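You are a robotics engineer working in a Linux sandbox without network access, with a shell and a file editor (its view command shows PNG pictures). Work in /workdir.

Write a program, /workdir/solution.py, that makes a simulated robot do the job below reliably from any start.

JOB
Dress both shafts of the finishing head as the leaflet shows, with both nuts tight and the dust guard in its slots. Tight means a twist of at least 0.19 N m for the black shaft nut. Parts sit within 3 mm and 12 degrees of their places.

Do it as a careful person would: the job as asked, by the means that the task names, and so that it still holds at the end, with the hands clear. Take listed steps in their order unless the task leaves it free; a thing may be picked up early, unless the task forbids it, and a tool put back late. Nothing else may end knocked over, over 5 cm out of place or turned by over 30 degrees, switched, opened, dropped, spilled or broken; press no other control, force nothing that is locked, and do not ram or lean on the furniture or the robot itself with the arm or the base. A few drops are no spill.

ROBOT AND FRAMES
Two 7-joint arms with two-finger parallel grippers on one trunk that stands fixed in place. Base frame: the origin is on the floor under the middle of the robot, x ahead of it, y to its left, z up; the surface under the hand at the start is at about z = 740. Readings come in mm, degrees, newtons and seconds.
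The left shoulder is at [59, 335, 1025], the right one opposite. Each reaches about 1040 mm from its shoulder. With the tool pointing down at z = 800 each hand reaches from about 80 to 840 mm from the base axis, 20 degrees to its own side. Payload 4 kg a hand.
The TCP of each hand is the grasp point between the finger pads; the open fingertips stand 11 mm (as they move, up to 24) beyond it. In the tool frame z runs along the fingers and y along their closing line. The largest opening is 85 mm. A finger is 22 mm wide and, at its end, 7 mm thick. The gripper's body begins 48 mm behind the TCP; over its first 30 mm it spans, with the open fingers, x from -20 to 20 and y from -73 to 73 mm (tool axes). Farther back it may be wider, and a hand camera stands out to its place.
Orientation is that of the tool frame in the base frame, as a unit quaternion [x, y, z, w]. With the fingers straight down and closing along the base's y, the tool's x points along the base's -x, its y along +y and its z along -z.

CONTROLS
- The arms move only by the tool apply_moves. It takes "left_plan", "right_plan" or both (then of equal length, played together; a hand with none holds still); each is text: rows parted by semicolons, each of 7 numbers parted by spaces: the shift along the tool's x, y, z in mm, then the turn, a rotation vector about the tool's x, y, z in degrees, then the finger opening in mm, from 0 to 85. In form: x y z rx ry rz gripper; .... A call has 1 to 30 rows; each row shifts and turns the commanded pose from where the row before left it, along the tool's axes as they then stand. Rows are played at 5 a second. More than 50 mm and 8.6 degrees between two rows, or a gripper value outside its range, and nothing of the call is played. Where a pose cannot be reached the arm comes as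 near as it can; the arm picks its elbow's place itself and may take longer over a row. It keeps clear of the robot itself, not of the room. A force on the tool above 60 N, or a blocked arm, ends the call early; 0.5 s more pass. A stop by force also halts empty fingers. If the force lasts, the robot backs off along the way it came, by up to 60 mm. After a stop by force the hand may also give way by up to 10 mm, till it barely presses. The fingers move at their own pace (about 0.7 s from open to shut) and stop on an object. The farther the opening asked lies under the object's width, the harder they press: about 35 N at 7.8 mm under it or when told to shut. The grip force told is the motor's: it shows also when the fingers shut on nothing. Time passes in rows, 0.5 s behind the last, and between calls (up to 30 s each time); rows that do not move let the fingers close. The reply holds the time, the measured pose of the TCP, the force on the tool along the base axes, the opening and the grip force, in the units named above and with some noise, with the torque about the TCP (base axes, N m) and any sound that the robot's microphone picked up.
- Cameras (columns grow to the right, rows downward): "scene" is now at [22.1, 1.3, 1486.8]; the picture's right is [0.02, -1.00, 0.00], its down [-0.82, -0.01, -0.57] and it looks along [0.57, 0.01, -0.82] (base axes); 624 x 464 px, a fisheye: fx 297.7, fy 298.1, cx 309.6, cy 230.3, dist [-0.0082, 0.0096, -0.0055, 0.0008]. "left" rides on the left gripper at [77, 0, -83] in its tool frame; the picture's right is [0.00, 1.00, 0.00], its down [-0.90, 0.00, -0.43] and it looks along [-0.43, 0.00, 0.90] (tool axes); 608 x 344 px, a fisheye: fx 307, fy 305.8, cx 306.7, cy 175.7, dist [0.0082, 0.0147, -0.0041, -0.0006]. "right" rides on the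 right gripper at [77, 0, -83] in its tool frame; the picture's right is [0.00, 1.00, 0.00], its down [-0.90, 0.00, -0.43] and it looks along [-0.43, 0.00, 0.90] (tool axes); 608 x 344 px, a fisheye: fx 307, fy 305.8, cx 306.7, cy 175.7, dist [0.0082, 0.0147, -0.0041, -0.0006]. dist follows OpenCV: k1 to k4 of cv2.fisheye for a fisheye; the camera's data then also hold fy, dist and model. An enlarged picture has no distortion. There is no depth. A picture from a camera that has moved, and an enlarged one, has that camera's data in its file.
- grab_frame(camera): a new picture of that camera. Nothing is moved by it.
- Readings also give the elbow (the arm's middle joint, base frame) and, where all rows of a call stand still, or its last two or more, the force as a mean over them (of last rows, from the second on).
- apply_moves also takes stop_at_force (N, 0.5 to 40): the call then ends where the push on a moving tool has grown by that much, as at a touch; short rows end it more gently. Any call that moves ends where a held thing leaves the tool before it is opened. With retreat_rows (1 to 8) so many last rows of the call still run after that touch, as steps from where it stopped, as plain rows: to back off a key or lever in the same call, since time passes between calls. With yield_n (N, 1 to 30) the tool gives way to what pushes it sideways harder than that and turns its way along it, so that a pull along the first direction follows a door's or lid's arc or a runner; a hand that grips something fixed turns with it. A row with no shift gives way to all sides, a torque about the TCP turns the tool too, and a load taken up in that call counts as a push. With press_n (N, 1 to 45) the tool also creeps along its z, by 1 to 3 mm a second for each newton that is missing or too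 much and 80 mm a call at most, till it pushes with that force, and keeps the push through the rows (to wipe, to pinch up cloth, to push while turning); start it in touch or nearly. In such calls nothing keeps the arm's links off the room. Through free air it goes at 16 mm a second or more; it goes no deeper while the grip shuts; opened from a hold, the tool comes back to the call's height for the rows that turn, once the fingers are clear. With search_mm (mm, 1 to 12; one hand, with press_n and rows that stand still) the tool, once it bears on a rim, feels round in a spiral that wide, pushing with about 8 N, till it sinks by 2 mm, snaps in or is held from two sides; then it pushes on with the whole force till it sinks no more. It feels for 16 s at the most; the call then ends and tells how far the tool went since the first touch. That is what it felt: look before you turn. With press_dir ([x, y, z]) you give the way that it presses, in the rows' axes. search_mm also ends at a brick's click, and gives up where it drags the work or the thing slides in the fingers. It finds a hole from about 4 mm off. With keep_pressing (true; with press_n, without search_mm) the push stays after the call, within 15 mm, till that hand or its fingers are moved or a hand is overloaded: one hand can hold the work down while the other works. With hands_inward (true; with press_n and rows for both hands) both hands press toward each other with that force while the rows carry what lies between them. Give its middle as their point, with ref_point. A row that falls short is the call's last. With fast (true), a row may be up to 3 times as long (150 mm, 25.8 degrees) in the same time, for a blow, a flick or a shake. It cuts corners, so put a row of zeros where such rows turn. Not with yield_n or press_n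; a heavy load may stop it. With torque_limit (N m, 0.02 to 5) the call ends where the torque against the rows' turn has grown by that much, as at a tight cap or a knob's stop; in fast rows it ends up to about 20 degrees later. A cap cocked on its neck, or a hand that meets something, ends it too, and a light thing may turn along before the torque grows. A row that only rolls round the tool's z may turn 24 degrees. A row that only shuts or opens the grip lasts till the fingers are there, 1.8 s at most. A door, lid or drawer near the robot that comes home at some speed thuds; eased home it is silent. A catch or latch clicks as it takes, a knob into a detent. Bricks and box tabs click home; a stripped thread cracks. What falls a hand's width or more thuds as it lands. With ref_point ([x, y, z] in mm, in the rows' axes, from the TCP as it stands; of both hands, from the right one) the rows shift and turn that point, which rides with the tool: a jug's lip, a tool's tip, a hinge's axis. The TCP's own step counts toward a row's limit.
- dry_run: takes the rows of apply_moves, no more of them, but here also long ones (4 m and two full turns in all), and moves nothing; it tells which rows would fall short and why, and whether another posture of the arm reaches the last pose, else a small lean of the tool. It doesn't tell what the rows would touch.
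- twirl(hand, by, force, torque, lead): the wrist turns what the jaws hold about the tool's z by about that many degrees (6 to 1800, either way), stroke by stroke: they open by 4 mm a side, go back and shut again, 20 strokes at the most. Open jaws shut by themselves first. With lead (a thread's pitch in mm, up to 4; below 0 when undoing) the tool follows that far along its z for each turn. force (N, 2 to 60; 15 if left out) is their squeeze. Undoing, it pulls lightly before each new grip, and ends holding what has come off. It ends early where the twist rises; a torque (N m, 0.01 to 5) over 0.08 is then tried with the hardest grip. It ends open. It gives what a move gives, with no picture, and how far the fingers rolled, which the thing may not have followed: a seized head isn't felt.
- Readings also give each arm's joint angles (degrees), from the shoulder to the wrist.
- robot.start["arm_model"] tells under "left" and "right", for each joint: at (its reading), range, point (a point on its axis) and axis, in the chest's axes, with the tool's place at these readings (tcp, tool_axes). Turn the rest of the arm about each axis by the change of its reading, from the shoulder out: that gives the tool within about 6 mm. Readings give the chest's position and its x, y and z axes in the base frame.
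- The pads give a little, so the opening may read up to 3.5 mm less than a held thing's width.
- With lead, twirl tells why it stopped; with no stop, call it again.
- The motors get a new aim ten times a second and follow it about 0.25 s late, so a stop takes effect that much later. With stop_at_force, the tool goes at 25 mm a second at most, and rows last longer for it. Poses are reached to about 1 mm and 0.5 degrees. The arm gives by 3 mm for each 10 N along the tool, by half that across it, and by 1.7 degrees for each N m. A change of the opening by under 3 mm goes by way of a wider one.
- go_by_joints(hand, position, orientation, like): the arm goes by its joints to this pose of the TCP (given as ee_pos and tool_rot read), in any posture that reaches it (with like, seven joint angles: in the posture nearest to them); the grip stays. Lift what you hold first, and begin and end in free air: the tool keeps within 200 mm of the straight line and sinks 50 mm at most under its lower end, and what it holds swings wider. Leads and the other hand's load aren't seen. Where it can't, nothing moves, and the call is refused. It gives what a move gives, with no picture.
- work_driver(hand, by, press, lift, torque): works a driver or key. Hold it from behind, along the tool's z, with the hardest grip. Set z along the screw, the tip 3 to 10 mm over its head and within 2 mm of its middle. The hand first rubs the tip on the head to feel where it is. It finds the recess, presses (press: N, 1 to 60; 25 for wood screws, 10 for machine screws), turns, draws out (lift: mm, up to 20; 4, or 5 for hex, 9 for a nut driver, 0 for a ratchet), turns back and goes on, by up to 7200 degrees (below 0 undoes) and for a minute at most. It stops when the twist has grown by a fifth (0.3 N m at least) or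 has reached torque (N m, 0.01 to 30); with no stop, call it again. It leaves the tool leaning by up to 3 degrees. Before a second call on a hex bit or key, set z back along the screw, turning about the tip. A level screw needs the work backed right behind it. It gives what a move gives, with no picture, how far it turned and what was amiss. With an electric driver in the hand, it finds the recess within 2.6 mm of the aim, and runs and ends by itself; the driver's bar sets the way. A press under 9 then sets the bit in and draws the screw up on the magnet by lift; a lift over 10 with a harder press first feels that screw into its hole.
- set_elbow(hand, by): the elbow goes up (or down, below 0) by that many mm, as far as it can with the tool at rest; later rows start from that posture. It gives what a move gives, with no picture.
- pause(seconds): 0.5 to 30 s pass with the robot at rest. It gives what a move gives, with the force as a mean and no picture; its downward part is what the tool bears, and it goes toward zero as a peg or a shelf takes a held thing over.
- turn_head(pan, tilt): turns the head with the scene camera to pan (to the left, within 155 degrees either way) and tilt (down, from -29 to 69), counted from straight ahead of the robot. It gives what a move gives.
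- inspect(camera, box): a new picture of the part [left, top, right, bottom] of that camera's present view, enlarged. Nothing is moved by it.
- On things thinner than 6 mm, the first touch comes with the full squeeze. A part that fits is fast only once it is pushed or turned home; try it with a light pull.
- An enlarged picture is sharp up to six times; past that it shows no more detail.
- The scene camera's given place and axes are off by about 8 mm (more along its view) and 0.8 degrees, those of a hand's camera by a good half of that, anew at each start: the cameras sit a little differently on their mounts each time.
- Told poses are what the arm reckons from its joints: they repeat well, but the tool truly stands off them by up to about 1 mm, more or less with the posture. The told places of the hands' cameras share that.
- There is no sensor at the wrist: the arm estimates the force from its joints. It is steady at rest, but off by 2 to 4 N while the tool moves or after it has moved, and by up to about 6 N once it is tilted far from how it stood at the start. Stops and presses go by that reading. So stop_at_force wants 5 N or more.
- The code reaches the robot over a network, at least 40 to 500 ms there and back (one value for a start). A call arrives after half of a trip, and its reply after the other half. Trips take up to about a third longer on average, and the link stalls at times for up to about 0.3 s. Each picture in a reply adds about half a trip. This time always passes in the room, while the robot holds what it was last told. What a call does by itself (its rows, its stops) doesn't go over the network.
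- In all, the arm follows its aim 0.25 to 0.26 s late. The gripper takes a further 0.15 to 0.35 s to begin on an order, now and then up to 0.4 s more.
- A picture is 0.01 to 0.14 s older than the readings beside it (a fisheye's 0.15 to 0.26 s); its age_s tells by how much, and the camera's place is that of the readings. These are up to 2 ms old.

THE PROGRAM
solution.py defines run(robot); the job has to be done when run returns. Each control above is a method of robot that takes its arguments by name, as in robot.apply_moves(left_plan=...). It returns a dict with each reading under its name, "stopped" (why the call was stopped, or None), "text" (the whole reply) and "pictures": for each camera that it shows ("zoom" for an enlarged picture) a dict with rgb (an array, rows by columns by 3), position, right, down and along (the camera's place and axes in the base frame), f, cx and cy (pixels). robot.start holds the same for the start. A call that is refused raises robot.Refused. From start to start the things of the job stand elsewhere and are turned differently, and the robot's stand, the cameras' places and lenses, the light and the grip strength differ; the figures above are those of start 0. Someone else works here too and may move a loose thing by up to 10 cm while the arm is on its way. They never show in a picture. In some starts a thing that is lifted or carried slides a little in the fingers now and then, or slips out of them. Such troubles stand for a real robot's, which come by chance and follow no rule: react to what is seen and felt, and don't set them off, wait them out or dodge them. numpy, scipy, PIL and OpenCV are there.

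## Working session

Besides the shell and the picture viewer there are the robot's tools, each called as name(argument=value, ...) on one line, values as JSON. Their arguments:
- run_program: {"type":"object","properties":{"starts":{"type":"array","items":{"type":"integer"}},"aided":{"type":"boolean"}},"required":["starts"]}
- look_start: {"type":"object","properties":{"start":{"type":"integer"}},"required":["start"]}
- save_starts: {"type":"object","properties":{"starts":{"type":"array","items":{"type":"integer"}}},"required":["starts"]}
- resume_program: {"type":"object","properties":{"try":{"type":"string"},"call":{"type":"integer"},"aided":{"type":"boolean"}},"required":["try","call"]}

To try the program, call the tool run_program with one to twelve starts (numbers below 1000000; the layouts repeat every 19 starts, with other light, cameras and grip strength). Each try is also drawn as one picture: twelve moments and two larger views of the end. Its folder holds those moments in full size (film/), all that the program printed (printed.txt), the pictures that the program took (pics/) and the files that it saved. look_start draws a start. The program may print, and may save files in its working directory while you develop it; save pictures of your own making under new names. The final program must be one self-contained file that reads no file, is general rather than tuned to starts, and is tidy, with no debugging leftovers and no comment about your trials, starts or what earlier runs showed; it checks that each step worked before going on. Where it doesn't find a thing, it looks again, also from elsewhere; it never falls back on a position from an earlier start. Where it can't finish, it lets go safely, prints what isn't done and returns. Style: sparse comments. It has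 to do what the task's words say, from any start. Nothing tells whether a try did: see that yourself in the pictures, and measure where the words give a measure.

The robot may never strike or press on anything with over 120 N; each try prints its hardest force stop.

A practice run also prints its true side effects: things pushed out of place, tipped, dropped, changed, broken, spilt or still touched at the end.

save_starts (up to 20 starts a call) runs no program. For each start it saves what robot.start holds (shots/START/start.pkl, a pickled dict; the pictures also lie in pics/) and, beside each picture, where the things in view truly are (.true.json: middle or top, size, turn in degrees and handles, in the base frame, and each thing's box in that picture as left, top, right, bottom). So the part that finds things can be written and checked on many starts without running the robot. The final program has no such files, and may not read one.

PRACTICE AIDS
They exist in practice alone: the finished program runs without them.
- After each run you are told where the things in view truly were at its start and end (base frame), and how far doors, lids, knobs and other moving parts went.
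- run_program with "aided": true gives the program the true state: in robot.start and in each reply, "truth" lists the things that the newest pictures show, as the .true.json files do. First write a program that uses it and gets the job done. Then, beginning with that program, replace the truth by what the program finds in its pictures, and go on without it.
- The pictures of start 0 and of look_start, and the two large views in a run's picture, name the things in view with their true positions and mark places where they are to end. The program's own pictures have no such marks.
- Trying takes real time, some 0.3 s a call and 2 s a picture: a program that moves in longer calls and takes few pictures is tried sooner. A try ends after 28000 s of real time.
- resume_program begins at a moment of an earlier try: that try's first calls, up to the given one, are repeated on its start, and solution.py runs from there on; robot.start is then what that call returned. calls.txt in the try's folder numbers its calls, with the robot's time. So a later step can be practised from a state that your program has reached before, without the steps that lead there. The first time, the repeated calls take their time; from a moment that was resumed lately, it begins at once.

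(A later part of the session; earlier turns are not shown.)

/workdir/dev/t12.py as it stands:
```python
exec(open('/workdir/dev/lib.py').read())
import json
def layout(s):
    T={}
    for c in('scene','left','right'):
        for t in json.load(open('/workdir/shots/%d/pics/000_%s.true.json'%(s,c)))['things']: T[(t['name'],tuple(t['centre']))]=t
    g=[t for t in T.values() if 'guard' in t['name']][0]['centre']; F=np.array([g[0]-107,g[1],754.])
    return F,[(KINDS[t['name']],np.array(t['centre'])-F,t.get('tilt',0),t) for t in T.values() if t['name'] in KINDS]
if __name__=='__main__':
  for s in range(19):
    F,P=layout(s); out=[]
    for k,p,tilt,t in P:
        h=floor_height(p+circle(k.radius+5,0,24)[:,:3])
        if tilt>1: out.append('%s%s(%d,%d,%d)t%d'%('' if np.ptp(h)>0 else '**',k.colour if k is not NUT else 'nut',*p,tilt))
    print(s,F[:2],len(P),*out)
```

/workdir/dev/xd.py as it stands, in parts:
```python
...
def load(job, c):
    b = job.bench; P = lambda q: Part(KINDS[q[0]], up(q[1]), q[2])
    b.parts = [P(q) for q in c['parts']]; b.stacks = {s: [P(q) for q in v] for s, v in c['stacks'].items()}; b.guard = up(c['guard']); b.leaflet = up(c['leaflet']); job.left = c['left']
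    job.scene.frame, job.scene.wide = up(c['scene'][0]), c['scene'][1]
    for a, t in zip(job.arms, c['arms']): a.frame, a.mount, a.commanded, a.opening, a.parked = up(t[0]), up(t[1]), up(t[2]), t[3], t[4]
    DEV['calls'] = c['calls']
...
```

```bash
cd /workdir; cat src/g_job.py src/h_job.py
```

```text
# ---------------------------------------------------------------- moving and looking

# Views of the head for calibrating a hand camera: turn toward the arm's side, lean, place of the camera.
HEAD_VIEWS = [(25, 40, (-20, 30, 330)), (0, 20, (-90, 70, 350)), (-40, 40, (0, 0, 330)), (-75, 30, (-30, 40, 340)),
              (0, 55, (-70, 0, 330)), (50, 30, (0, -20, 340)), (-20, 45, (-40, 50, 340)), (-55, 20, (20, 0, 360)),
              (10, 10, (-40, 30, 370))]
SWEEP = [(170, -110), (170, 110), (110, -290), (110, 290), (-100, -290), (-100, 290), (-130, -100), (-130, 100),
         (0, -190), (0, 190), (260, -250), (0, -420)]


class Worker:
    """Both arms and the head, and what they know of the bench."""

    def __init__(self, robot):
        self.link = Link(robot)
        self.scene = Eye(self.link, 'scene')
        self.arms = [Arm(self.link, side) for side in SIDES]
        self.bench = Bench()
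        self.planner = Planner(self.bench)

    def travel(self, arm, end, skip=None):
        for other in self.arms:
            if other is not arm:
                self.park(other)
        self.move(arm, end, skip)

    def move(self, arm, end, skip=None):
        route = self.planner.route(arm, arm.joints, arm.aim, end, arm.shape(), skip)
        if route is None:
            raise Trouble(f'the {arm.name} arm finds no clear way')
        reply = arm.glide(*route[0], speed=0.7 if arm.load else 1)
        arm.raise_elbow()
        arm.rest()
        if reply['stopped'] or arm.pose.gap(end)[0] > 8:
            raise Trouble(f'the {arm.name} arm did not arrive: {reply["stopped"]}')

    @staticmethod
    def park_pose(arm):
        return arm.frame.inv() @ Pose([430, arm.sign * 720, 1060], attitude(arm.sign * 45, 25))

    def park(self, arm):
        if arm.parked:
            return
        try:
            self.move(arm, self.park_pose(arm))
        except Trouble:
            arm.glide(lifted(arm.aim, TRAVEL_Z + 50))
            arm.unwind(self.park_pose(arm))
        if abs(arm.joints[2]) > 40 or abs(arm.joints[4]) > 80:
            arm.unwind(self.park_pose(arm))
        arm.parked = True

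    def prepare(self):
        """Clear the view, find the head, the leaflet, the guard and the parts, and calibrate the hand cameras."""
        for arm in self.arms:
            arm.glide(lifted(arm.aim, 1090))
            arm.unwind(self.park_pose(arm))
            arm.parked = True
        self.find_station()
        for arm in self.arms:
            arm.frame = self.scene.frame
        for arm in self.arms:
            self.calibrate(arm)
        self.survey()

    def scene_views(self):
        return [self.scene.look(grid([-220, 230], [y - 190, y + 190], [TABLE_Z])) for y in (230, 0, -230)]

    def find_station(self):
        for pan, tilt in ((0, 55), (0, 48), (-15, 52), (15, 52), (0, 62)):
            self.link('turn_head', pan=pan, tilt=tilt)
            self.scene.frame = Pose()
            head = find_head(self.scene.glance())
            if head is None:
                continue
            self.link('turn_head', pan=bearing(head), tilt=bearing([np.hypot(*head[:2]) - 20, 733]))
            self.scene.frame = Pose(head)
            self.scene.glance()
            views = self.scene_views()
            found = match(views[1], station_outline, [spin(turn) for turn in (-3, 0, 3)], 60, 0.5)[0]
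            found = refine(views, station_outline, found, converge(6, 0.4, 14), (30, 30, 20, 2, 2, 5))
            if np.mean([support(view, station_outline, found) for view in views]) < 0.5:
                continue
            self.scene.frame = self.scene.frame @ found
            self.bench.guard = find_guard([self.scene.look(CLIPS.out(1.5 * corners(GUARD)))], CLIPS)
            self.bench.leaflet = find_leaflet(self.scene.look(grid([170, 330], [-150, 400], [TABLE_Z, 300])))
            if self.bench.guard and self.bench.leaflet:
                return
        raise Trouble('the finishing head, its guard or its leaflet is not to be seen')

    def calibrate(self, arm):
        """Fit the head's place and the camera's mount together to views from several sides."""
        views, out = [], bearing(-arm.shoulder)
        arm.frame = Pose(arm.frame.p, rot([0, 0, bearing(arm.frame.axes[:, 0])]))
        for turn, lean, place in HEAD_VIEWS:
            axes = attitude(out + arm.sign * turn, lean)
            try:
                self.travel(arm, Pose(np.multiply(place, [1, arm.sign, 1]) - axes @ arm.lens.p, axes))
            except Trouble:
                continue
            views.append(arm.look(np.vstack([grid([-25, 70], [-95, 95], [30]), grid([-12, 12], [-80, 80], [190])])))
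            for seed in views if len(views) >= 5 else []:
                head, good = fit_head(views, seed)
                if good >= 5 or good == 4 and len(views) > 6:
                    arm.frame, arm.mount = arm.frame @ head, seed.mount
                    return
        raise Trouble(f'the {arm.name} hand camera does not make out the finishing head')

    def survey(self):
        for arm in self.arms:
            self.park(arm)
        self.scene.glance()
        for view in self.scene_views():
            self.bench.survey(view)

    def vantage(self, arm, target, radius, distance, slants, taken=(), skip=None):
        """Bring the hand's camera to where it sees target."""
        for _, pose in zip(range(12), self.planner.sights(arm, target, radius, distance, slants, taken, skip)):
            if self.planner.route(arm, arm.joints, arm.aim, pose, arm.shape()):
                return self.travel(arm, pose)
        raise Trouble(f'the {arm.name} hand cannot get a view')

    def nearest_arm(self, point):
        """The arm that reaches a point with the least strain."""
        def strain(arm):
            out = bearing(point - arm.shoulder)
            return min(arm.strain(Pose(point + 80 * UP, attitude(out + turn, 35))) for turn in range(-90, 91, 30))
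        return min(self.arms, key=lambda arm: strain(arm) + 0.3 * arm.parked)

    def search(self, kind):
        """Look from the head, then with the hands from place to place, till a part of this kind is found."""
        def found():
            return any(part.credit > 0.4 for part in self.bench.loose(kind))

        self.survey()
        for x, y in SWEEP:
            if found():
                return
            spot = np.array([x, y, 0.0])
            arm = self.nearest_arm(spot)
            try:
                self.vantage(arm, spot, 50, 250, (0, 20))
            except Trouble:
                continue
            self.bench.survey(arm.look_at(spot, 150))
        if not found():
            raise Trouble(f'no {kind.name} is to be found')

    def examine(self, arm, part):
        """Look at a part and its neighbours, then at the part from a second side; the part as it now lies."""
        kind, arm.opening = part.kind, 85
        self.vantage(arm, part.middle, kind.radius, 230, (20, 35), skip=part)
        views = [arm.look_at(part.middle, 120)]
        seen = [other for other in self.bench.survey(views[0]) if other.kind is kind]
        if seen and part not in seen:
            part = min(seen, key=lambda other: np.linalg.norm(other.middle - part.middle))
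        self.vantage(arm, part.middle, kind.radius, 150 + kind.radius, (0, 25), views, part)
        views.append(arm.look_at(part.middle, kind.radius + 35))
        credit, pose = identify(views, colour_mask(views[1], kind), kind, part.middle, 22, 0.6)
        if credit < 0.4:
            if part in self.bench.parts:
                self.bench.parts.remove(part)
            raise Trouble(f'the {kind.name} is not where it was')
        flat = angle_between(pose.z, UP) < 1
        part.credit, pose = settle(views, kind, pose, FLAT_SLACK if flat else (4, 4, 4, 20, 20, 20))
        part.pose = grounded(kind, pose)
        if part not in self.bench.parts:
            self.bench.parts.append(part)
        return part


# ---------------------------------------------------------------- the job

PITCH = 1.5
SQUEEZE = 10                        # how far under a part's width the fingers are told to close


class Job(Worker):
    def __init__(self, robot):
        super().__init__(robot)
        self.left = [f'the {kind.name} on the {side} shaft' for step in STEPS for side, kind in zip(SIDES, step)]
        self.left.append('the dust guard in its slots')

    def work(self):
        self.prepare()
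        for step in STEPS:
            for side, kind in zip(SIDES, step):
                self.persist(self.fit, kind, side)
        self.persist(self.fit_guard)

    def persist(self, task, *arguments):
        """Try a task till it reports that it is done."""
        trouble = Trouble('it took too many attempts')
        for _ in range(12):
            try:
                if task(*arguments):
                    self.left.pop(0)
                    return
            except Trouble as error:
                trouble = error
                self.free_hands()
        raise trouble

    def fit(self, kind, side):
        part, plan = self.choose(kind, side)
        if plan is None:
            self.drag(part, side)
            return False
        self.pick(plan)
        if plan.relay:
            self.set_down(plan.arm, plan.goal)
            return False
        if kind is NUT:
            self.screw_on(plan.arm, side)
        else:
            self.thread(plan.arm, side)
        self.check_seat(plan.arm, kind, side)
        return True

    def choose(self, kind, side):
        """Find a part of this kind, look at it closely and plan its way."""
        if not self.bench.loose(kind):
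            self.search(kind)
        parts = self.bench.loose(kind)
        plan = self.planner.plan(self.arms, parts, side)
        part = plan.part if plan else parts[0]
        part = self.examine(plan.arm if plan else self.nearest_arm(part.middle), part)
        return part, self.planner.plan(self.arms, [part], side)

    def drag(self, part, side):
        way = self.planner.drag(self.arms, part, side)
        if way is None:
            raise Trouble(f'the {part.kind.name} cannot be gripped where it lies')
        arm, pose, pull = way
        arm.grip(0)
        self.travel(arm, pose.shifted(60 * UP))
        arm.glide(pose.shifted(12 * UP), speed=0.6)
        arm.feel(pose.shifted(-3 * UP), 5)
        arm.glide(arm.aim.shifted(1.5 * UP))
        arm.feel(arm.aim.shifted(pull), 12)
        arm.glide(arm.aim.shifted(60 * UP), speed=0.6)
        part.pose = part.pose.shifted(pull)

    def pick(self, plan):
        arm, part, (above, near, grip) = plan.arm, plan.part, plan.approach
        width = 2 * part.kind.grip_radius
        arm.opening = min(85, width + SPARE)
        part.failed.append(grip)
        self.travel(arm, above)
        arm.glide(near)
        if arm.feel(grip, 9) and arm.pose.gap(grip)[0] > 2.5:
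            arm.glide(near, above)
            raise Trouble(f'the fingers met something on the way to the {part.kind.name}')
        arm.grip(width - SQUEEZE)
        if not arm.holds(width):
            arm.grip(width + SPARE)
            arm.glide(near, above)
            raise Trouble(f'the fingers missed the {part.kind.name}')
        self.bench.parts.remove(part)
        arm.load = plan.load
        arm.glide(near, speed=0.3)
        arm.glide(above, speed=0.5)
        self.check_hold(arm, part.middle)

    def check_hold(self, arm, below=None):
        """Raise if the load has gone; it is then expected on the bench below."""
        kind = arm.load.kind
        if not arm.holds(2 * kind.grip_radius):
            below = arm.pose.p * [1, 1, 0] if below is None else below
            arm.load = None
            self.bench.note(kind, Pose([*below[:2], 0]), 0.2)
            raise Trouble(f'the {kind.name} slipped out of the fingers')

    def carry(self, arm, end):
        try:
            self.travel(arm, end)
        finally:
            self.check_hold(arm)

    def regard_load(self, arm):
        """See how the load sits in the fingers."""
        kind, expected = arm.load.kind, arm.pose @ arm.load.held
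        view = arm.look_at(expected.out(kind.middle), kind.radius + 14)
        fit, pose = find_held(view, kind, expected)
        self.check_hold(arm)
        if fit < 0.4:
            raise Trouble(f'the {kind.name} sits askew in the fingers')
        arm.load = Load(kind, arm.pose.inv() @ pose)

    def hover(self, arm, side):
        """Bring the load over a shaft, turned so that the hand can follow it down."""
        load = arm.load
        turns = range(0, 360, 10 if load.kind.bore else 90)
        for _, (_, goal) in zip(range(10), self.planner.on_shaft(arm, load, side, turns)):
            above = lifted(goal, tip(side) + HOVER) @ load.held.inv()
            there = self.planner.route(arm, arm.joints, arm.aim, above, arm.shape())
            if there and arm.follow(there[1], above, [goal @ load.held.inv()]) is not None:
                return self.carry(arm, above)
        raise Trouble(f'the {arm.name} arm cannot bring the {load.kind.name} to the {side} shaft')

    def align(self, arm, side):
        """Set the load true to the shaft, just over its tip; returns the load's pose there."""
        self.regard_load(arm)
        kind, seen = arm.load.kind, arm.pose @ arm.load.held
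        turn = bearing(seen.axes[:, 0] - np.cross(UP, seen.axes[:, 1]))
        start = shaft(side, tip(side) + 8) @ spin(turn if kind.bore else 90 * round(turn / 90))
        poses = [pose @ arm.load.held.inv() for pose in (lifted(start, tip(side) + HOVER), start)]
        if arm.follow(arm.joints, arm.aim, poses) is None:
            raise Trouble(f'the {kind.name} has turned too far in the fingers')
        arm.glide(*poses, speed=0.5)
        return start

    def thread(self, arm, side):
        """Slide the load down a shaft and let it go."""
        def level():
            return (arm.pose @ arm.load.held).p[2]

        kind = arm.load.kind
        self.hover(arm, side)
        for _ in range(4):
            low = self.planner.depth(arm.load, side, bearing(self.align(arm, side).axes[:, 0]))
            if arm.feel(arm.aim.shifted((low - level()) * UP), 10) and abs(level() - SQUARE_TOP[side]) < 4:
                arm.wiggle(8, 2.5)
                arm.feel(arm.aim.shifted(min(0, low - level()) * UP), 12)
            self.check_hold(arm)
            up = arm.aim.shifted((tip(side) + HOVER - level()) * UP)
            if level() < min(low + 8, SQUARE_TOP[side] - 1):
                arm.grip(2 * kind.grip_radius + SPARE)
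                arm.load = None
                arm.glide(up, speed=0.7)
                return
            arm.glide(up, speed=0.4)
            arm.rest()
        raise Trouble(f'the {kind.name} does not go down the {side} shaft')

    def check_seat(self, arm, kind, side):
        """See that the part has come to rest on top of the stack."""
        seat, views = shaft(side, self.bench.seat(side)), []
        arm.opening = 85
        for _ in range(3):
            distance = max(190, tip(side) - seat.p[2] + 130)
            self.vantage(arm, seat.out(kind.middle), kind.radius / 2, distance, (28, 45), views)
            views.append(arm.look(grid([-45, 45], seat.p[1] + np.array([-45, 45]), [seat.p[2], seat.p[2] + 50])))
            fit, pose = find_on_shaft(views[-1], kind, seat, tip(side))
            if fit > 0.4 and abs(pose.p[2] - seat.p[2]) < 3:
                self.bench.stacks[side].append(Part(kind, seat))
                return
        raise Trouble(f'the {kind.name} is not seated on the {side} shaft')

    def set_down(self, arm, goal):
        kind = arm.load.kind
        self.carry(arm, goal.shifted(50 * UP) @ arm.load.held.inv())
        arm.glide(goal.shifted(15 * UP) @ arm.load.held.inv(), speed=0.6)
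        arm.feel(goal.shifted(-UP) @ arm.load.held.inv(), 7)
        arm.grip(2 * kind.grip_radius + SPARE)
        arm.load = None
        self.bench.note(kind, goal, 0.5)
        arm.glide(arm.aim.shifted(60 * UP))

    def free_hands(self):
        """Put what a hand still holds down on the board."""
        for arm in self.arms:
            if arm.load:
                side = 'left' if arm.pose.p[1] > 0 else 'right'
                for _, (_, goal) in zip(range(10), self.planner.on_board(arm, arm.load, side)):
                    try:
                        if arm.load:
                            self.set_down(arm, goal)
                    except Trouble:
                        continue

    def finish(self):
        self.free_hands()
        for arm in self.arms:
            self.park(arm)

    def screw_on(self, arm, side):
        """Start the nut on its stud and twirl it tight."""
        self.hover(arm, side)
        start = self.align(arm, side)
        arm.feel(start.shifted(-14 * UP) @ arm.load.held.inv(), 6)
        for _ in range(4):
            self.link('twirl', hand=arm.name, by=1800, force=15, torque=0.3, lead=PITCH)
            arm.anchor()
        arm.load = None
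        arm.opening = 60
        arm.glide(arm.aim.shifted(60 * UP))

    def fit_guard(self):
        raise Trouble('guard')


def run(robot):
    job = Job(robot)
    for stage in (job.work, job.finish):
        try:
            stage()
        except Trouble as trouble:
            print(f'Stopped because {trouble}.')
    print('Not done: ' + '; '.join(job.left) + '.' if job.left else 'The finishing head is dressed.')
```

```bash
cd /workdir; cat dev/xd.py dev/xs.py dev/build.sh dev/mock.py dev/mockall.sh dev/ed.py dev/sv.py
```

```text
# ======== development hooks
import pickle, time, os, functools, traceback
np.set_printoptions(precision=1, suppress=True, linewidth=200)
DEV = {'job': None, 'calls': 0, 'pics': 0}
_log = open('log.txt', 'w')
def log(*a, show=False):
    job = DEV['job']; t = job.link.readings.get('time_s', 0) if job else 0
    line = '[%d %.0fs cpu%.0f p%d] ' % (DEV['calls'], t, time.process_time(), DEV['pics']) + ' '.join(str(x) for x in a)
    _log.write(line + '\n'); _log.flush()
    if show: print(line)
def fmt(p):
    return 'None' if p is None else '%s tilt %.1f yaw %.0f' % (p.p, angle_between(p.z, UP), bearing(p.axes[:, 0]))
_call = Link.__call__
def _logged(self, control, **k):
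    DEV['calls'] += 1
    r = _call(self, control, **k)
    if control in ('inspect', 'grab_frame'): DEV['pics'] += 1
    extra = [l[:260] for l in r['text'].split('\n') if l.strip() and not l.startswith(('left_', 'right_', 'chest', 'head pan', 'time_s', 'left joints', 'right joints'))]
    if control not in ('inspect', 'grab_frame', 'pause', 'turn_head'):
        hand = k.get('hand') or ('left' if 'left_plan' in k else 'right'); arm = [a for a in DEV['job'].arms if a.name == hand][0]
        log('   ', control, hand[0], {a: b for a, b in k.items() if 'plan' not in a and a not in ('hand', 'position', 'orientation', 'like')} or '', arm.pose.p, 'F', np.array(arm.reading('ft_force')), 'w', arm.reading('width'), arm.reading('grip_force'), 'j', arm.joints.round().astype(int), r['stopped'] or '', *[e for e in extra if not e.startswith('played')])
    return r
Link.__call__ = _logged
_tinit = Trouble.__init__
def _tr(self, *a):
    _tinit(self, *a)
    if 'too many' not in a[0]: log('TROUBLE', a[0], show=True)
Trouble.__init__ = _tr
def spy(owner, name, text):
    f = getattr(owner, name) if owner else globals()[name]
    def g(*a, **k):
        r = f(*a, **k); text(r, *a, **k); return r
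    setattr(owner, name, g) if owner else globals().__setitem__(name, g)
def keepview(v, name, *more):
    pickle.dump(((v.picture, v.told.p, v.told.axes, v.mount.p, v.mount.axes, v.open), [(m.p, m.axes) if isinstance(m, Pose) else m for m in more]), open('v%03d_%s.pkl' % (DEV['pics'], name), 'wb'))
spy(None, 'fit_head', lambda r, vs, seed: log('head', fmt(r[0]), r[1], seed.mount.p, [round(support(v, head_outline, r[0]), 2) for v in vs] if r[0] else ''))
spy(None, 'find_guard', lambda r, vs, g: (log('guard', fmt(r)), keepview(vs[-1], 'guard', r, g)))
spy(None, 'find_held', lambda r, v, k, e: (log('held', k.name, '%.2f' % r[0], r[1] and (r[1].p - e.p), r[1] and rotvec(r[1].axes @ e.axes.T)), keepview(v, 'held', k.name, r[1], e)))
spy(None, 'find_on_shaft', lambda r, v, k, s, t: (log('seat', k.name, '%.2f' % r[0], r[1] and (r[1].p - s.p), r[1] and angle_between(r[1].z, UP).round(1)), keepview(v, 'seat', k.name, r[1], s)))
spy(Worker, 'examine', lambda r, s, a, p: log('examined', r.kind.name, a.name, fmt(r.pose), '%.2f' % r.credit))
spy(Worker, 'survey', lambda r, s: log('survey', *['%s%s%.2f' % (p.kind.colour, p.middle.round().astype(int), p.credit) for p in s.bench.parts]))
spy(Planner, 'plan', lambda r, s, a, p, side: log('plan', p[0].kind.name, side, r and (r.arm.name, 'relay' * r.relay, round(r.cost, 1), 'lean %.0f' % angle_between(r.load.held.z, -UP), r.part.middle, r.goal.p)))
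_identify = identify
def identify(views, mask, kind, middle, radius, enough):
    r = _identify(views, mask, kind, middle, radius, enough)
    if len(views) > 1: keepview(views[0], 'ex0', kind.name, r[1], Pose(middle)); keepview(views[1], 'ex1', kind.name, r[1], Pose(middle))
    return r
def pk(p): return p and (p.p, p.axes)
def up(p): return p and Pose(*p)
KINDS = {k.name: k for k in KIT}
def save(job):
    b = job.bench; P = lambda q: (q.kind.name, pk(q.pose), q.credit)
    pickle.dump(dict(parts=[P(q) for q in b.parts], stacks={s: [P(q) for q in v] for s, v in b.stacks.items()}, guard=pk(b.guard), leaflet=pk(b.leaflet), left=job.left,
                     scene=(pk(job.scene.frame), job.scene.wide), arms=[(pk(a.frame), pk(a.mount), pk(a.commanded), a.opening, a.parked) for a in job.arms], start=DEV['start'], calls=DEV['calls']), open('ck%04d.pkl' % DEV['calls'], 'wb'))
def load(job, c):
    b = job.bench; P = lambda q: Part(KINDS[q[0]], up(q[1]), q[2])
    b.parts = [P(q) for q in c['parts']]; b.stacks = {s: [P(q) for q in v] for s, v in c['stacks'].items()}; b.guard = up(c['guard']); b.leaflet = up(c['leaflet']); job.left = c['left']
    job.scene.frame, job.scene.wide = up(c['scene'][0]), c['scene'][1]
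    for a, t in zip(job.arms, c['arms']): a.frame, a.mount, a.commanded, a.opening, a.parked = up(t[0]), up(t[1]), up(t[2]), t[3], t[4]
    DEV['calls'] = c['calls']
class Fake:
    def __init__(s, robot, start): s.r = robot; s.start = start
    def __getattr__(s, k): return getattr(s.r, k)
_persist = Job.persist
def persist(self, task, *a):
    save(self); log('=====', self.left[0])
    if DEV.get('stop') is not None and 17 - len(self.left) >= DEV['stop']: raise Trouble('dev stop')
    _persist(self, task, *a)
Job.persist = persist
_jinit = Job.__init__
def jinit(self, robot):
    if robot.start.get('time_s', 0) > 0:
        c = pickle.load(open(DEV['resume'], 'rb')); DEV['start'] = c['start']
        _jinit(self, Fake(robot, c['start'])); load(self, c); self.link.readings = robot.start if 'left_ee_pos' in robot.start else self.link.readings; DEV['job'] = self
        self.link('pause', seconds=0.5)
        done = 17 - len(self.left)
        def work():
            for side, kind in [(s, k) for step in STEPS for s, k in zip(SIDES, step)][done:]: self.persist(self.fit, kind, side)
            self.persist(self.fit_guard)
        self.work = work
    else:
        DEV['start'] = dict(robot.start); DEV['job'] = self; _jinit(self, robot)
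Job.__init__ = jinit
_run = run
def run(robot):
    try: _run(robot)
    except Exception: log(traceback.format_exc()); print('CRASH', *traceback.format_exc().split('\n')[-5:])
    log('end', show=True)
DEV['stop']=16
#!/bin/bash
# build.sh [extra dev files]: concatenates the sources into solution.py
cd /workdir; cat src/[a-z]_*.py "$@" > solution.py; python3 -m py_compile solution.py && wc -l solution.py
import sys; argv=sys.argv; sys.argv=argv[:1]
exec(open('/workdir/dev/t16.py').read())
class Mock:
    class Refused(Exception): pass
    def __init__(s,n):
        s.start=pickle.load(open('/workdir/shots/%d/start.pkl'%n,'rb')); s.r=dict(s.start); s.t=0; s.short=0
        s.ch={h:Chain(s.start,h) for h in SIDES}; s.j={h:np.array(s.start[h+'_joint angles']) for h in SIDES}
        s.c={h:s.ch[h].forward(s.j[h])[0] for h in SIDES}; s.reply()
    def reply(s):
        for h in SIDES:
            s.r[h+'_ee_pos']=s.c[h].p; s.r[h+'_tool_rot']=Rotation.from_matrix(s.c[h].axes).as_quat(); s.r[h+'_joint angles']=s.j[h]
        s.r.update(stopped=None,text='',time_s=s.t); return dict(s.r)
    def apply_moves(s,left_plan=None,right_plan=None,**k):
        h='left' if left_plan else 'right'
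        for row in (left_plan or right_plan).split(';'):
            v=np.array(row.split(),float); assert np.linalg.norm(v[:3])<=50 and np.linalg.norm(v[3:6])<=8.6 or np.linalg.norm(v[:5])<3 and abs(v[5])<=24,v
            s.c[h]=s.c[h]@Pose(v[:3],rot(v[3:6])); j=s.ch[h].step(s.j[h],s.c[h]); s.t+=.2
            if j is None or (j<s.ch[h].limits[:,0]).any() or (j>s.ch[h].limits[:,1]).any(): s.short+=1
            else: s.j[h]=j
        s.t+=1; return s.reply()
    def pause(s,seconds): s.t+=seconds; return s.reply()
    def twirl(s,**k): return s.reply()
    def set_elbow(s,hand,by):
        j=s.j[hand]; z0=s.ch[hand].forward(j)[1][3,2]
        for _ in range(60):
            t,p,a=s.ch[hand].forward(j); J=np.vstack([np.cross(a,t.p-p).T/1000,a.T]); n=np.linalg.svd(J)[2][-1]
            c=[q for q in (s.ch[hand].step(j+2*n*g,s.c[hand]) for g in(1,-1)) if q is not None]
            b=max(c,key=lambda q:s.ch[hand].forward(q)[1][3,2])
            if s.ch[hand].forward(b)[1][3,2]<=p[3,2] or p[3,2]>z0+by: break
            j=b
        s.j[hand]=j; s.t+=2; return s.reply()
    def go_by_joints(s,hand,position,orientation,like):
        T=Pose(position,Rotation.from_quat(orientation).as_matrix()); j=np.array(like,float); a=s.ch[hand].forward(j)[0]
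        for x in np.linspace(.1,1,10): j=s.ch[hand].step(j,a.toward(T,x))
        s.j[hand],s.c[hand]=j,T; s.t+=5; return s.reply()
def sim(n):
    r=Mock(n); _,b=world(n); F,P=layout(n); out=[]
    while len(b.loose(NUT))<2: b.parts.append(Part(NUT,Pose([-90,-60,0]) if n!=5 else Pose([165,-163,-14]),1))
    while len(b.loose(SPACER))<4: b.parts.append(Part(SPACER,Pose([159,-81,-14]),1))
    for q in b.parts: q.pose=grounded(q.kind,q.pose)
    def ti(self,*a):
        Exception.__init__(self,*a)
        if 'too many' not in a[0]: out.append('[%s: %s]'%(sys._getframe(1).f_code.co_name+'<'+sys._getframe(2).f_code.co_name+'<'+sys._getframe(3).f_code.co_name,a[0][4:]))
    Trouble.__init__=ti
    class V:
        def __init__(s,a): s.camera=a.camera()
    class J(Job):
        def find_station(s): s.scene.frame=Pose(F); s.bench.__dict__.update(b.__dict__)
        def survey(s): [s.park(a) for a in s.arms]
        def regard_load(s,a): pass
        def pick(s,plan):
            if plan.relay: out.append('relay-'+plan.part.kind.colour)
            Job.pick(s,plan)
        def drag(s,*a): out.append('drag'); Job.drag(s,*a); a[0].pose=Pose([*a[0].middle[:2],floor_height(a[0].middle[None])[0]])
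    Arm.holds=lambda s,w:True; Eye.look=lambda s,p:V(s); Eye.glance=lambda s:V(s); Bench.survey=lambda s,v:[]
    G=globals(); G['colour_mask']=lambda *a:None; G['fit_head']=lambda vs,seed:(setattr(seed,'mount',Pose()),(Pose(),5))[1]
    G['identify']=lambda vs,m,k,mid,*a:(1,min(b.loose(k),key=lambda q:np.linalg.norm(q.middle-mid)).pose)
    G['settle']=lambda vs,k,p,*a,**kw:(1,p); G['find_on_shaft']=lambda v,k,seat,t:(1,seat)
    G['find_guard']=lambda vs,g,*a:g
    job=J(r); t=time.time()
    try: job.work(); job.finish()
    except Trouble as e: out.append('STOP %s'%job.left[0])
    print(n,'cpu %.0f sim %.0f short %d'%(time.time()-t,r.t,r.short),*[o for k,o in enumerate(out) if o not in out[max(0,k-2):k]],flush=True)
for n in map(int,argv[1:]): sim(n)
cd /workdir; python3 dev/mock.py 0 2 4 6 8 10 12 14 16 18 > /tmp/o1 2>&1 &  python3 dev/mock.py 1 3 5 7 9 11 13 15 17 > /tmp/o2 2>&1; wait; cat /tmp/o1 /tmp/o2 | cut -c1-${1:-400}
def edit(f,*pairs):
    p='/workdir/src/'+f; s=open(p).read()
    for a,b in zip(pairs[::2],pairs[1::2]):
        if isinstance(a,tuple):
            i=s.index(a[0]); j=s.index(a[1],i+1) if a[1] else len(s); s=s[:i]+b+s[j:]
        else:
            assert s.count(a)==1,(s.count(a),a); s=s.replace(a,b)
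    open(p,'w').write(s)
exec(open('/workdir/dev/lib.py').read())
fs=[f for a in sys.argv[1:] for f in sorted(glob.glob('/workdir/runs/'+a+'*.pkl'))]
showviews(fs,min(4,len(fs)),480 if len(fs)>2 else 608)
```

```bash
cd /workdir; time timeout 570 bash dev/mockall.sh 300
```

```text
real	9m30.006s
user	6m2.504s
sys	0m0.298s
```

View /workdir/start0/pics/000_scene.png

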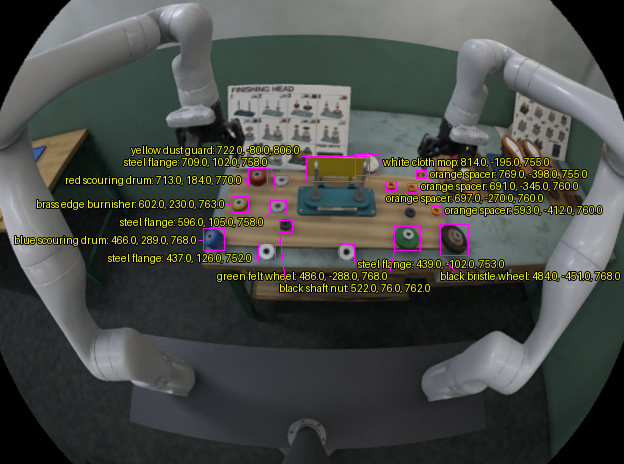

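```bash
cat /tmp/o1 /tmp/o2 | cut -c1-400; ps aux | grep mock | head
```

```text
0 cpu 184 sim 877 short 825 [move<park<travel: left arm finds no clear way] [align<thread<fit: orange spacer has turned too far in the fingers] [move<travel<carry: right arm finds no clear way] drag [hover<thread<fit: right arm cannot bring the orange spacer to the left shaft] STOP the orange spacer on the left shaft
2 cpu 288 sim 608 short 16 [move<park<travel: left arm finds no clear way] drag [drag<drag<fit: orange spacer cannot be gripped where it lies] STOP the orange spacer on the right shaft
4 cpu 49 sim 990 short 162 [move<park<travel: left arm finds no clear way] [move<park<survey: right arm finds no clear way] relay-orange [move<park<travel: right arm finds no clear way] drag [move<park<travel: left arm finds no clear way] relay-dark [fit_guard<persist<work: d] STOP the dust guard in its slots
1 cpu 28 sim 818 short 25 [move<park<survey: right arm finds no clear way] [move<park<travel: left arm finds no clear way] relay-dark [fit_guard<persist<work: d] STOP the dust guard in its slots
3 cpu 33 sim 890 short 36 relay-dark [fit_guard<persist<work: d] STOP the dust guard in its slots
5 cpu 36 sim 928 short 4 [move<travel<calibrate: right arm finds no clear way] [move<park<travel: right arm finds no clear way] [move<park<travel: left arm finds no clear way] [hover<thread<fit: right arm cannot bring the orange spacer to the left shaft] [move<travel<carry: right arm finds no clear way] [move<park<travel: right arm finds no clear way] [search<choose<fit: range spacer is to be foun
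7 cpu 28 sim 871 short 15 [move<park<travel: right arm finds no clear way] relay-dark [move<park<travel: left arm finds no clear way] [fit_guard<persist<work: d] STOP the dust guard in its slots
9 cpu 35 sim 850 short 6 [move<travel<calibrate: right arm finds no clear way] [move<park<travel: right arm finds no clear way] relay-dark [fit_guard<persist<work: d] STOP the dust guard in its slots
11 cpu 72 sim 904 short 59 [move<park<travel: left arm finds no clear way] drag relay-dark [vantage<examine<choose: right hand cannot get a view] STOP the black shaft nut on the right shaft
13 cpu 28 sim 836 short 33 [move<park<travel: right arm finds no clear way] relay-dark [fit_guard<persist<work: d] STOP the dust guard in its slots
no park
15 cpu 49 sim 889 short 35 [move<travel<calibrate: right arm finds no clear way] [move<park<travel: right arm finds no clear way] relay-dark [fit_guard<persist<work: d] STOP the dust guard in its slots
17 cpu 57 sim 510 short 45 [move<park<travel: left arm finds no clear way] [move<park<survey: right arm finds no clear way] [vantage<examine<choose: right hand cannot get a view] STOP the orange spacer on the right shaft
agent     4040  0.0  0.0   4320  2652 ?        S    00:34   0:00 grep mock
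```

```bash
cd /workdir; cat dev/t16.py; python3 -c "
import pickle,numpy as np
s=pickle.load(open('shots/0/start.pkl','rb'))
for h in ('left','right'):
    m=s['arm_model'][h]
    for k in m: print(h,k,m[k])
"; cat dev/lib.py | head -60
```

```text
__name__='x'; exec(open('/workdir/dev/t12.py').read())
class R: pass
def world(s):
    r=R(); r.start=pickle.load(open('/workdir/shots/%d/start.pkl'%s,'rb')); link=Link(r); F,P=layout(s)
    arms=[Arm(link,x) for x in SIDES]; b=Bench(); b.guard=Pose([107,0,0]); b.leaflet=Pose(*pickle.load(open('/workdir/dev/leaf.pkl','rb')).get(s,([230,150,-14],rot([0,30.5,0]))))
    for a in arms:
        a.frame=Pose(F); park=Pose([430,a.sign*720,1000],attitude(a.sign*45,30))
        for hd in(90,-90):
            j=a.chain.follow(a.joints,between(a.measured,[Pose([430,a.sign*450,1060],attitude(hd,0)),park],60,12))
            if j is not None and abs(j[6])<100: break
        else: print('no park')
        link.readings[a.name+'_joint angles']=j; a.commanded=park
    for k,p,tilt,t in P:
        n=np.array([np.sign(p[0])*(abs(p[0]+10)>145),np.sign(p[1])*(abs(p[1])>355),0.]); 
        ax=np.cos(np.radians(tilt))*UP+np.sin(np.radians(tilt))*unit(n) if tilt>1 and n.any() else UP
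        pose=Pose(p,tipping(unit(ax))@rot([0,0,t['yaw']]))@Pose(-k.middle)
        pts=pose.out(k.hull); pose=pose.shifted(UP*max(0,-(pts[:,2]-floor_height(pts)).min()))
        b.parts.append(Part(k,pose,1))
    return arms,b
if __name__=='x' and len(sys.argv)>1:
  for s in map(int,sys.argv[1:]):
    arms,b=world(s); pl=Planner(b); out=[]; t0=time.time()
    for step in STEPS:
        for side,k in zip(SIDES,step):
            if not b.loose(k): continue
            p=pl.plan(arms,b.loose(k),side)
            if p is None: out.append('NONE %s %s'%(k.colour,[q.middle.round() for q in b.loose(k)])); q=b.loose(k)[0]
            else:
                q=p.part; lean=angle_between(p.load.held.z,-np.eye(3)[2])
                out.append('%s%s%s:%d/%.1f/%d'%('RELAY ' if p.relay else '',k.colour[:2],p.arm.name[0].upper(),round(lean),p.cost,p.goal.p[2]-b.seat(side)))
            b.parts.remove(q); q.pose=shaft(side,b.seat(side)); b.stacks[side].append(q)
    print(s,'%.0fs'%(time.time()-t0),*out)
left at [-14.08, 25.94, -45.36, 78.6, 18.26, 82.9, 149.41]
left range [[-175.0, 175.0], [-126.0, 126.0], [-175.0, 175.0], [2.0, 145.0], [-175.0, 175.0], [-117.0, 117.0], [-175.0, 175.0]]
left point [[60.0, 330.0, -128.4], [58.7, 335.2, 0.0], [146.4, 363.8, 189.2], [232.8, 380.8, 380.3], [408.0, 270.3, 356.6], [498.4, 216.6, 343.5], [498.3, 216.4, 176.0]]
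left axis [[0.0, 0.0, -1.0], [-0.2432, 0.97, 0.0], [0.4244, 0.1064, 0.8992], [0.4497, 0.8372, -0.3113], [0.8543, -0.5048, -0.1236], [0.5087, 0.861, -0.0004], [-0.0002, -0.0004, -1.0]]
left slides [False, False, False, False, False, False, False]
left tcp [498.3, 216.4, 34.0]
left tool_axes [[-1.0, -0.0002, 0.0002], [-0.0002, 1.0, -0.0004], [-0.0002, -0.0004, -1.0]]
right at [-34.67, 39.21, -65.69, 80.39, 35.53, 82.6, 149.74]
right range [[-175.0, 175.0], [-126.0, 126.0], [-175.0, 175.0], [2.0, 145.0], [-175.0, 175.0], [-117.0, 117.0], [-175.0, 175.0]]
right point [[60.0, -330.0, -128.4], [56.9, -334.4, 0.0], [162.7, -415.3, 163.0], [269.8, -486.2, 329.7], [446.2, -377.3, 306.9], [536.8, -324.2, 293.4], [537.0, -324.0, 125.9]]
right axis [[0.0, 0.0, 1.0], [0.5689, 0.8224, 0.0], [-0.5199, 0.3596, -0.7749], [-0.3466, 0.7403, 0.5761], [-0.8566, -0.5, 0.1272], [-0.5042, 0.8636, -0.0004], [-0.0015, -0.0004, 1.0]]
right slides [False, False, False, False, False, False, False]
right tcp [537.2, -323.9, -16.1]
right tool_axes [[-1.0, -0.0003, -0.0015], [-0.0003, 1.0, 0.0004], [0.0015, 0.0004, -1.0]]
import glob,pickle,time,sys
from PIL import Image
for _f in sorted(glob.glob('/workdir/src/[a-z]_*.py')): exec(compile(open(_f).read(),_f,'exec'))
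np.set_printoptions(precision=2,suppress=True,linewidth=160)
def overlay(v,outline,pose,col=(255,0,255),im=None):
    im=v.rgb.copy() if im is None else im
    for u in v.trace(outline,pose)[1]: cv2.circle(im,tuple(np.round(u*8).astype(int)),9,col,-1,cv2.LINE_AA,3)
    return im
def sheet(ims,cols,size,out='/tmp/a.png'):
    ims=[cv2.resize(i,(size,int(size*i.shape[0]/i.shape[1])),interpolation=cv2.INTER_AREA) for i in ims]
    h=max(i.shape[0] for i in ims); c=np.zeros((h*((len(ims)+cols-1)//cols),cols*size,3),np.uint8)
    for k,i in enumerate(ims): c[k//cols*h:k//cols*h+i.shape[0],k%cols*size:(k%cols+1)*size]=i
    Image.fromarray(c).save(out)
def label(im,t):
    cv2.putText(im,t,(5,28),0,0.9,(0,0,0),4); cv2.putText(im,t,(5,28),0,0.9,(255,255,0),2); return im
def unpack(t):
    v=View(t[0],Pose(t[1],t[2]),Pose(t[3],t[4])); v.open=t[5]; return v
def dataset(s):
    D=pickle.load(open(sorted(glob.glob('/workdir/runs/*_start%d/survey.pkl'%s))[-1],'rb'))
    for k in('wide','leaf'): D[k]=unpack(D[k])
    for k in('scene','left','right','left_cal','right_cal'): D[k]=[unpack(t) for t in D[k]]
    return D
KINDS={k.name:k for k in KIT}
def registered(s):
    D=dataset(s); h=Pose(*pickle.load(open('/workdir/dev/scene_reg.pkl','rb'))[s])
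    for v in D['scene']+[D['leaf'],D['wide']]: v.told=h.inv()@v.told
    st=pickle.load(open('/workdir/shots/%d/start.pkl'%s,'rb'))
    D['parts']=[(KINDS[t['name']],np.array(t['centre'])-D['frame'],t.get('tilt',0),t) for t in D['truth'] if t['name'] in KINDS]
    return D
def getview(f):
    t,m=pickle.load(open(f,'rb')); return unpack(t),[Pose(*x) if isinstance(x,tuple) else KINDS.get(x,x) if isinstance(x,str) else x for x in m]
def showviews(files,cols=4,size=480):
    ims=[]
    for f in files:
        v,m=getview(f); im=v.rgb.copy(); im[v.open==0]=im[v.open==0]//2+np.array([0,0,60],np.uint8)
        if isinstance(m[0],Kind):
            if m[1]: overlay(v,m[0].outline,m[1],im=im)
        elif m[0]: overlay(v,guard_outline,m[0],im=im)
        ims.append(label(im,f.split('/')[-1][:-4]))
    sheet(ims,cols,size)
```

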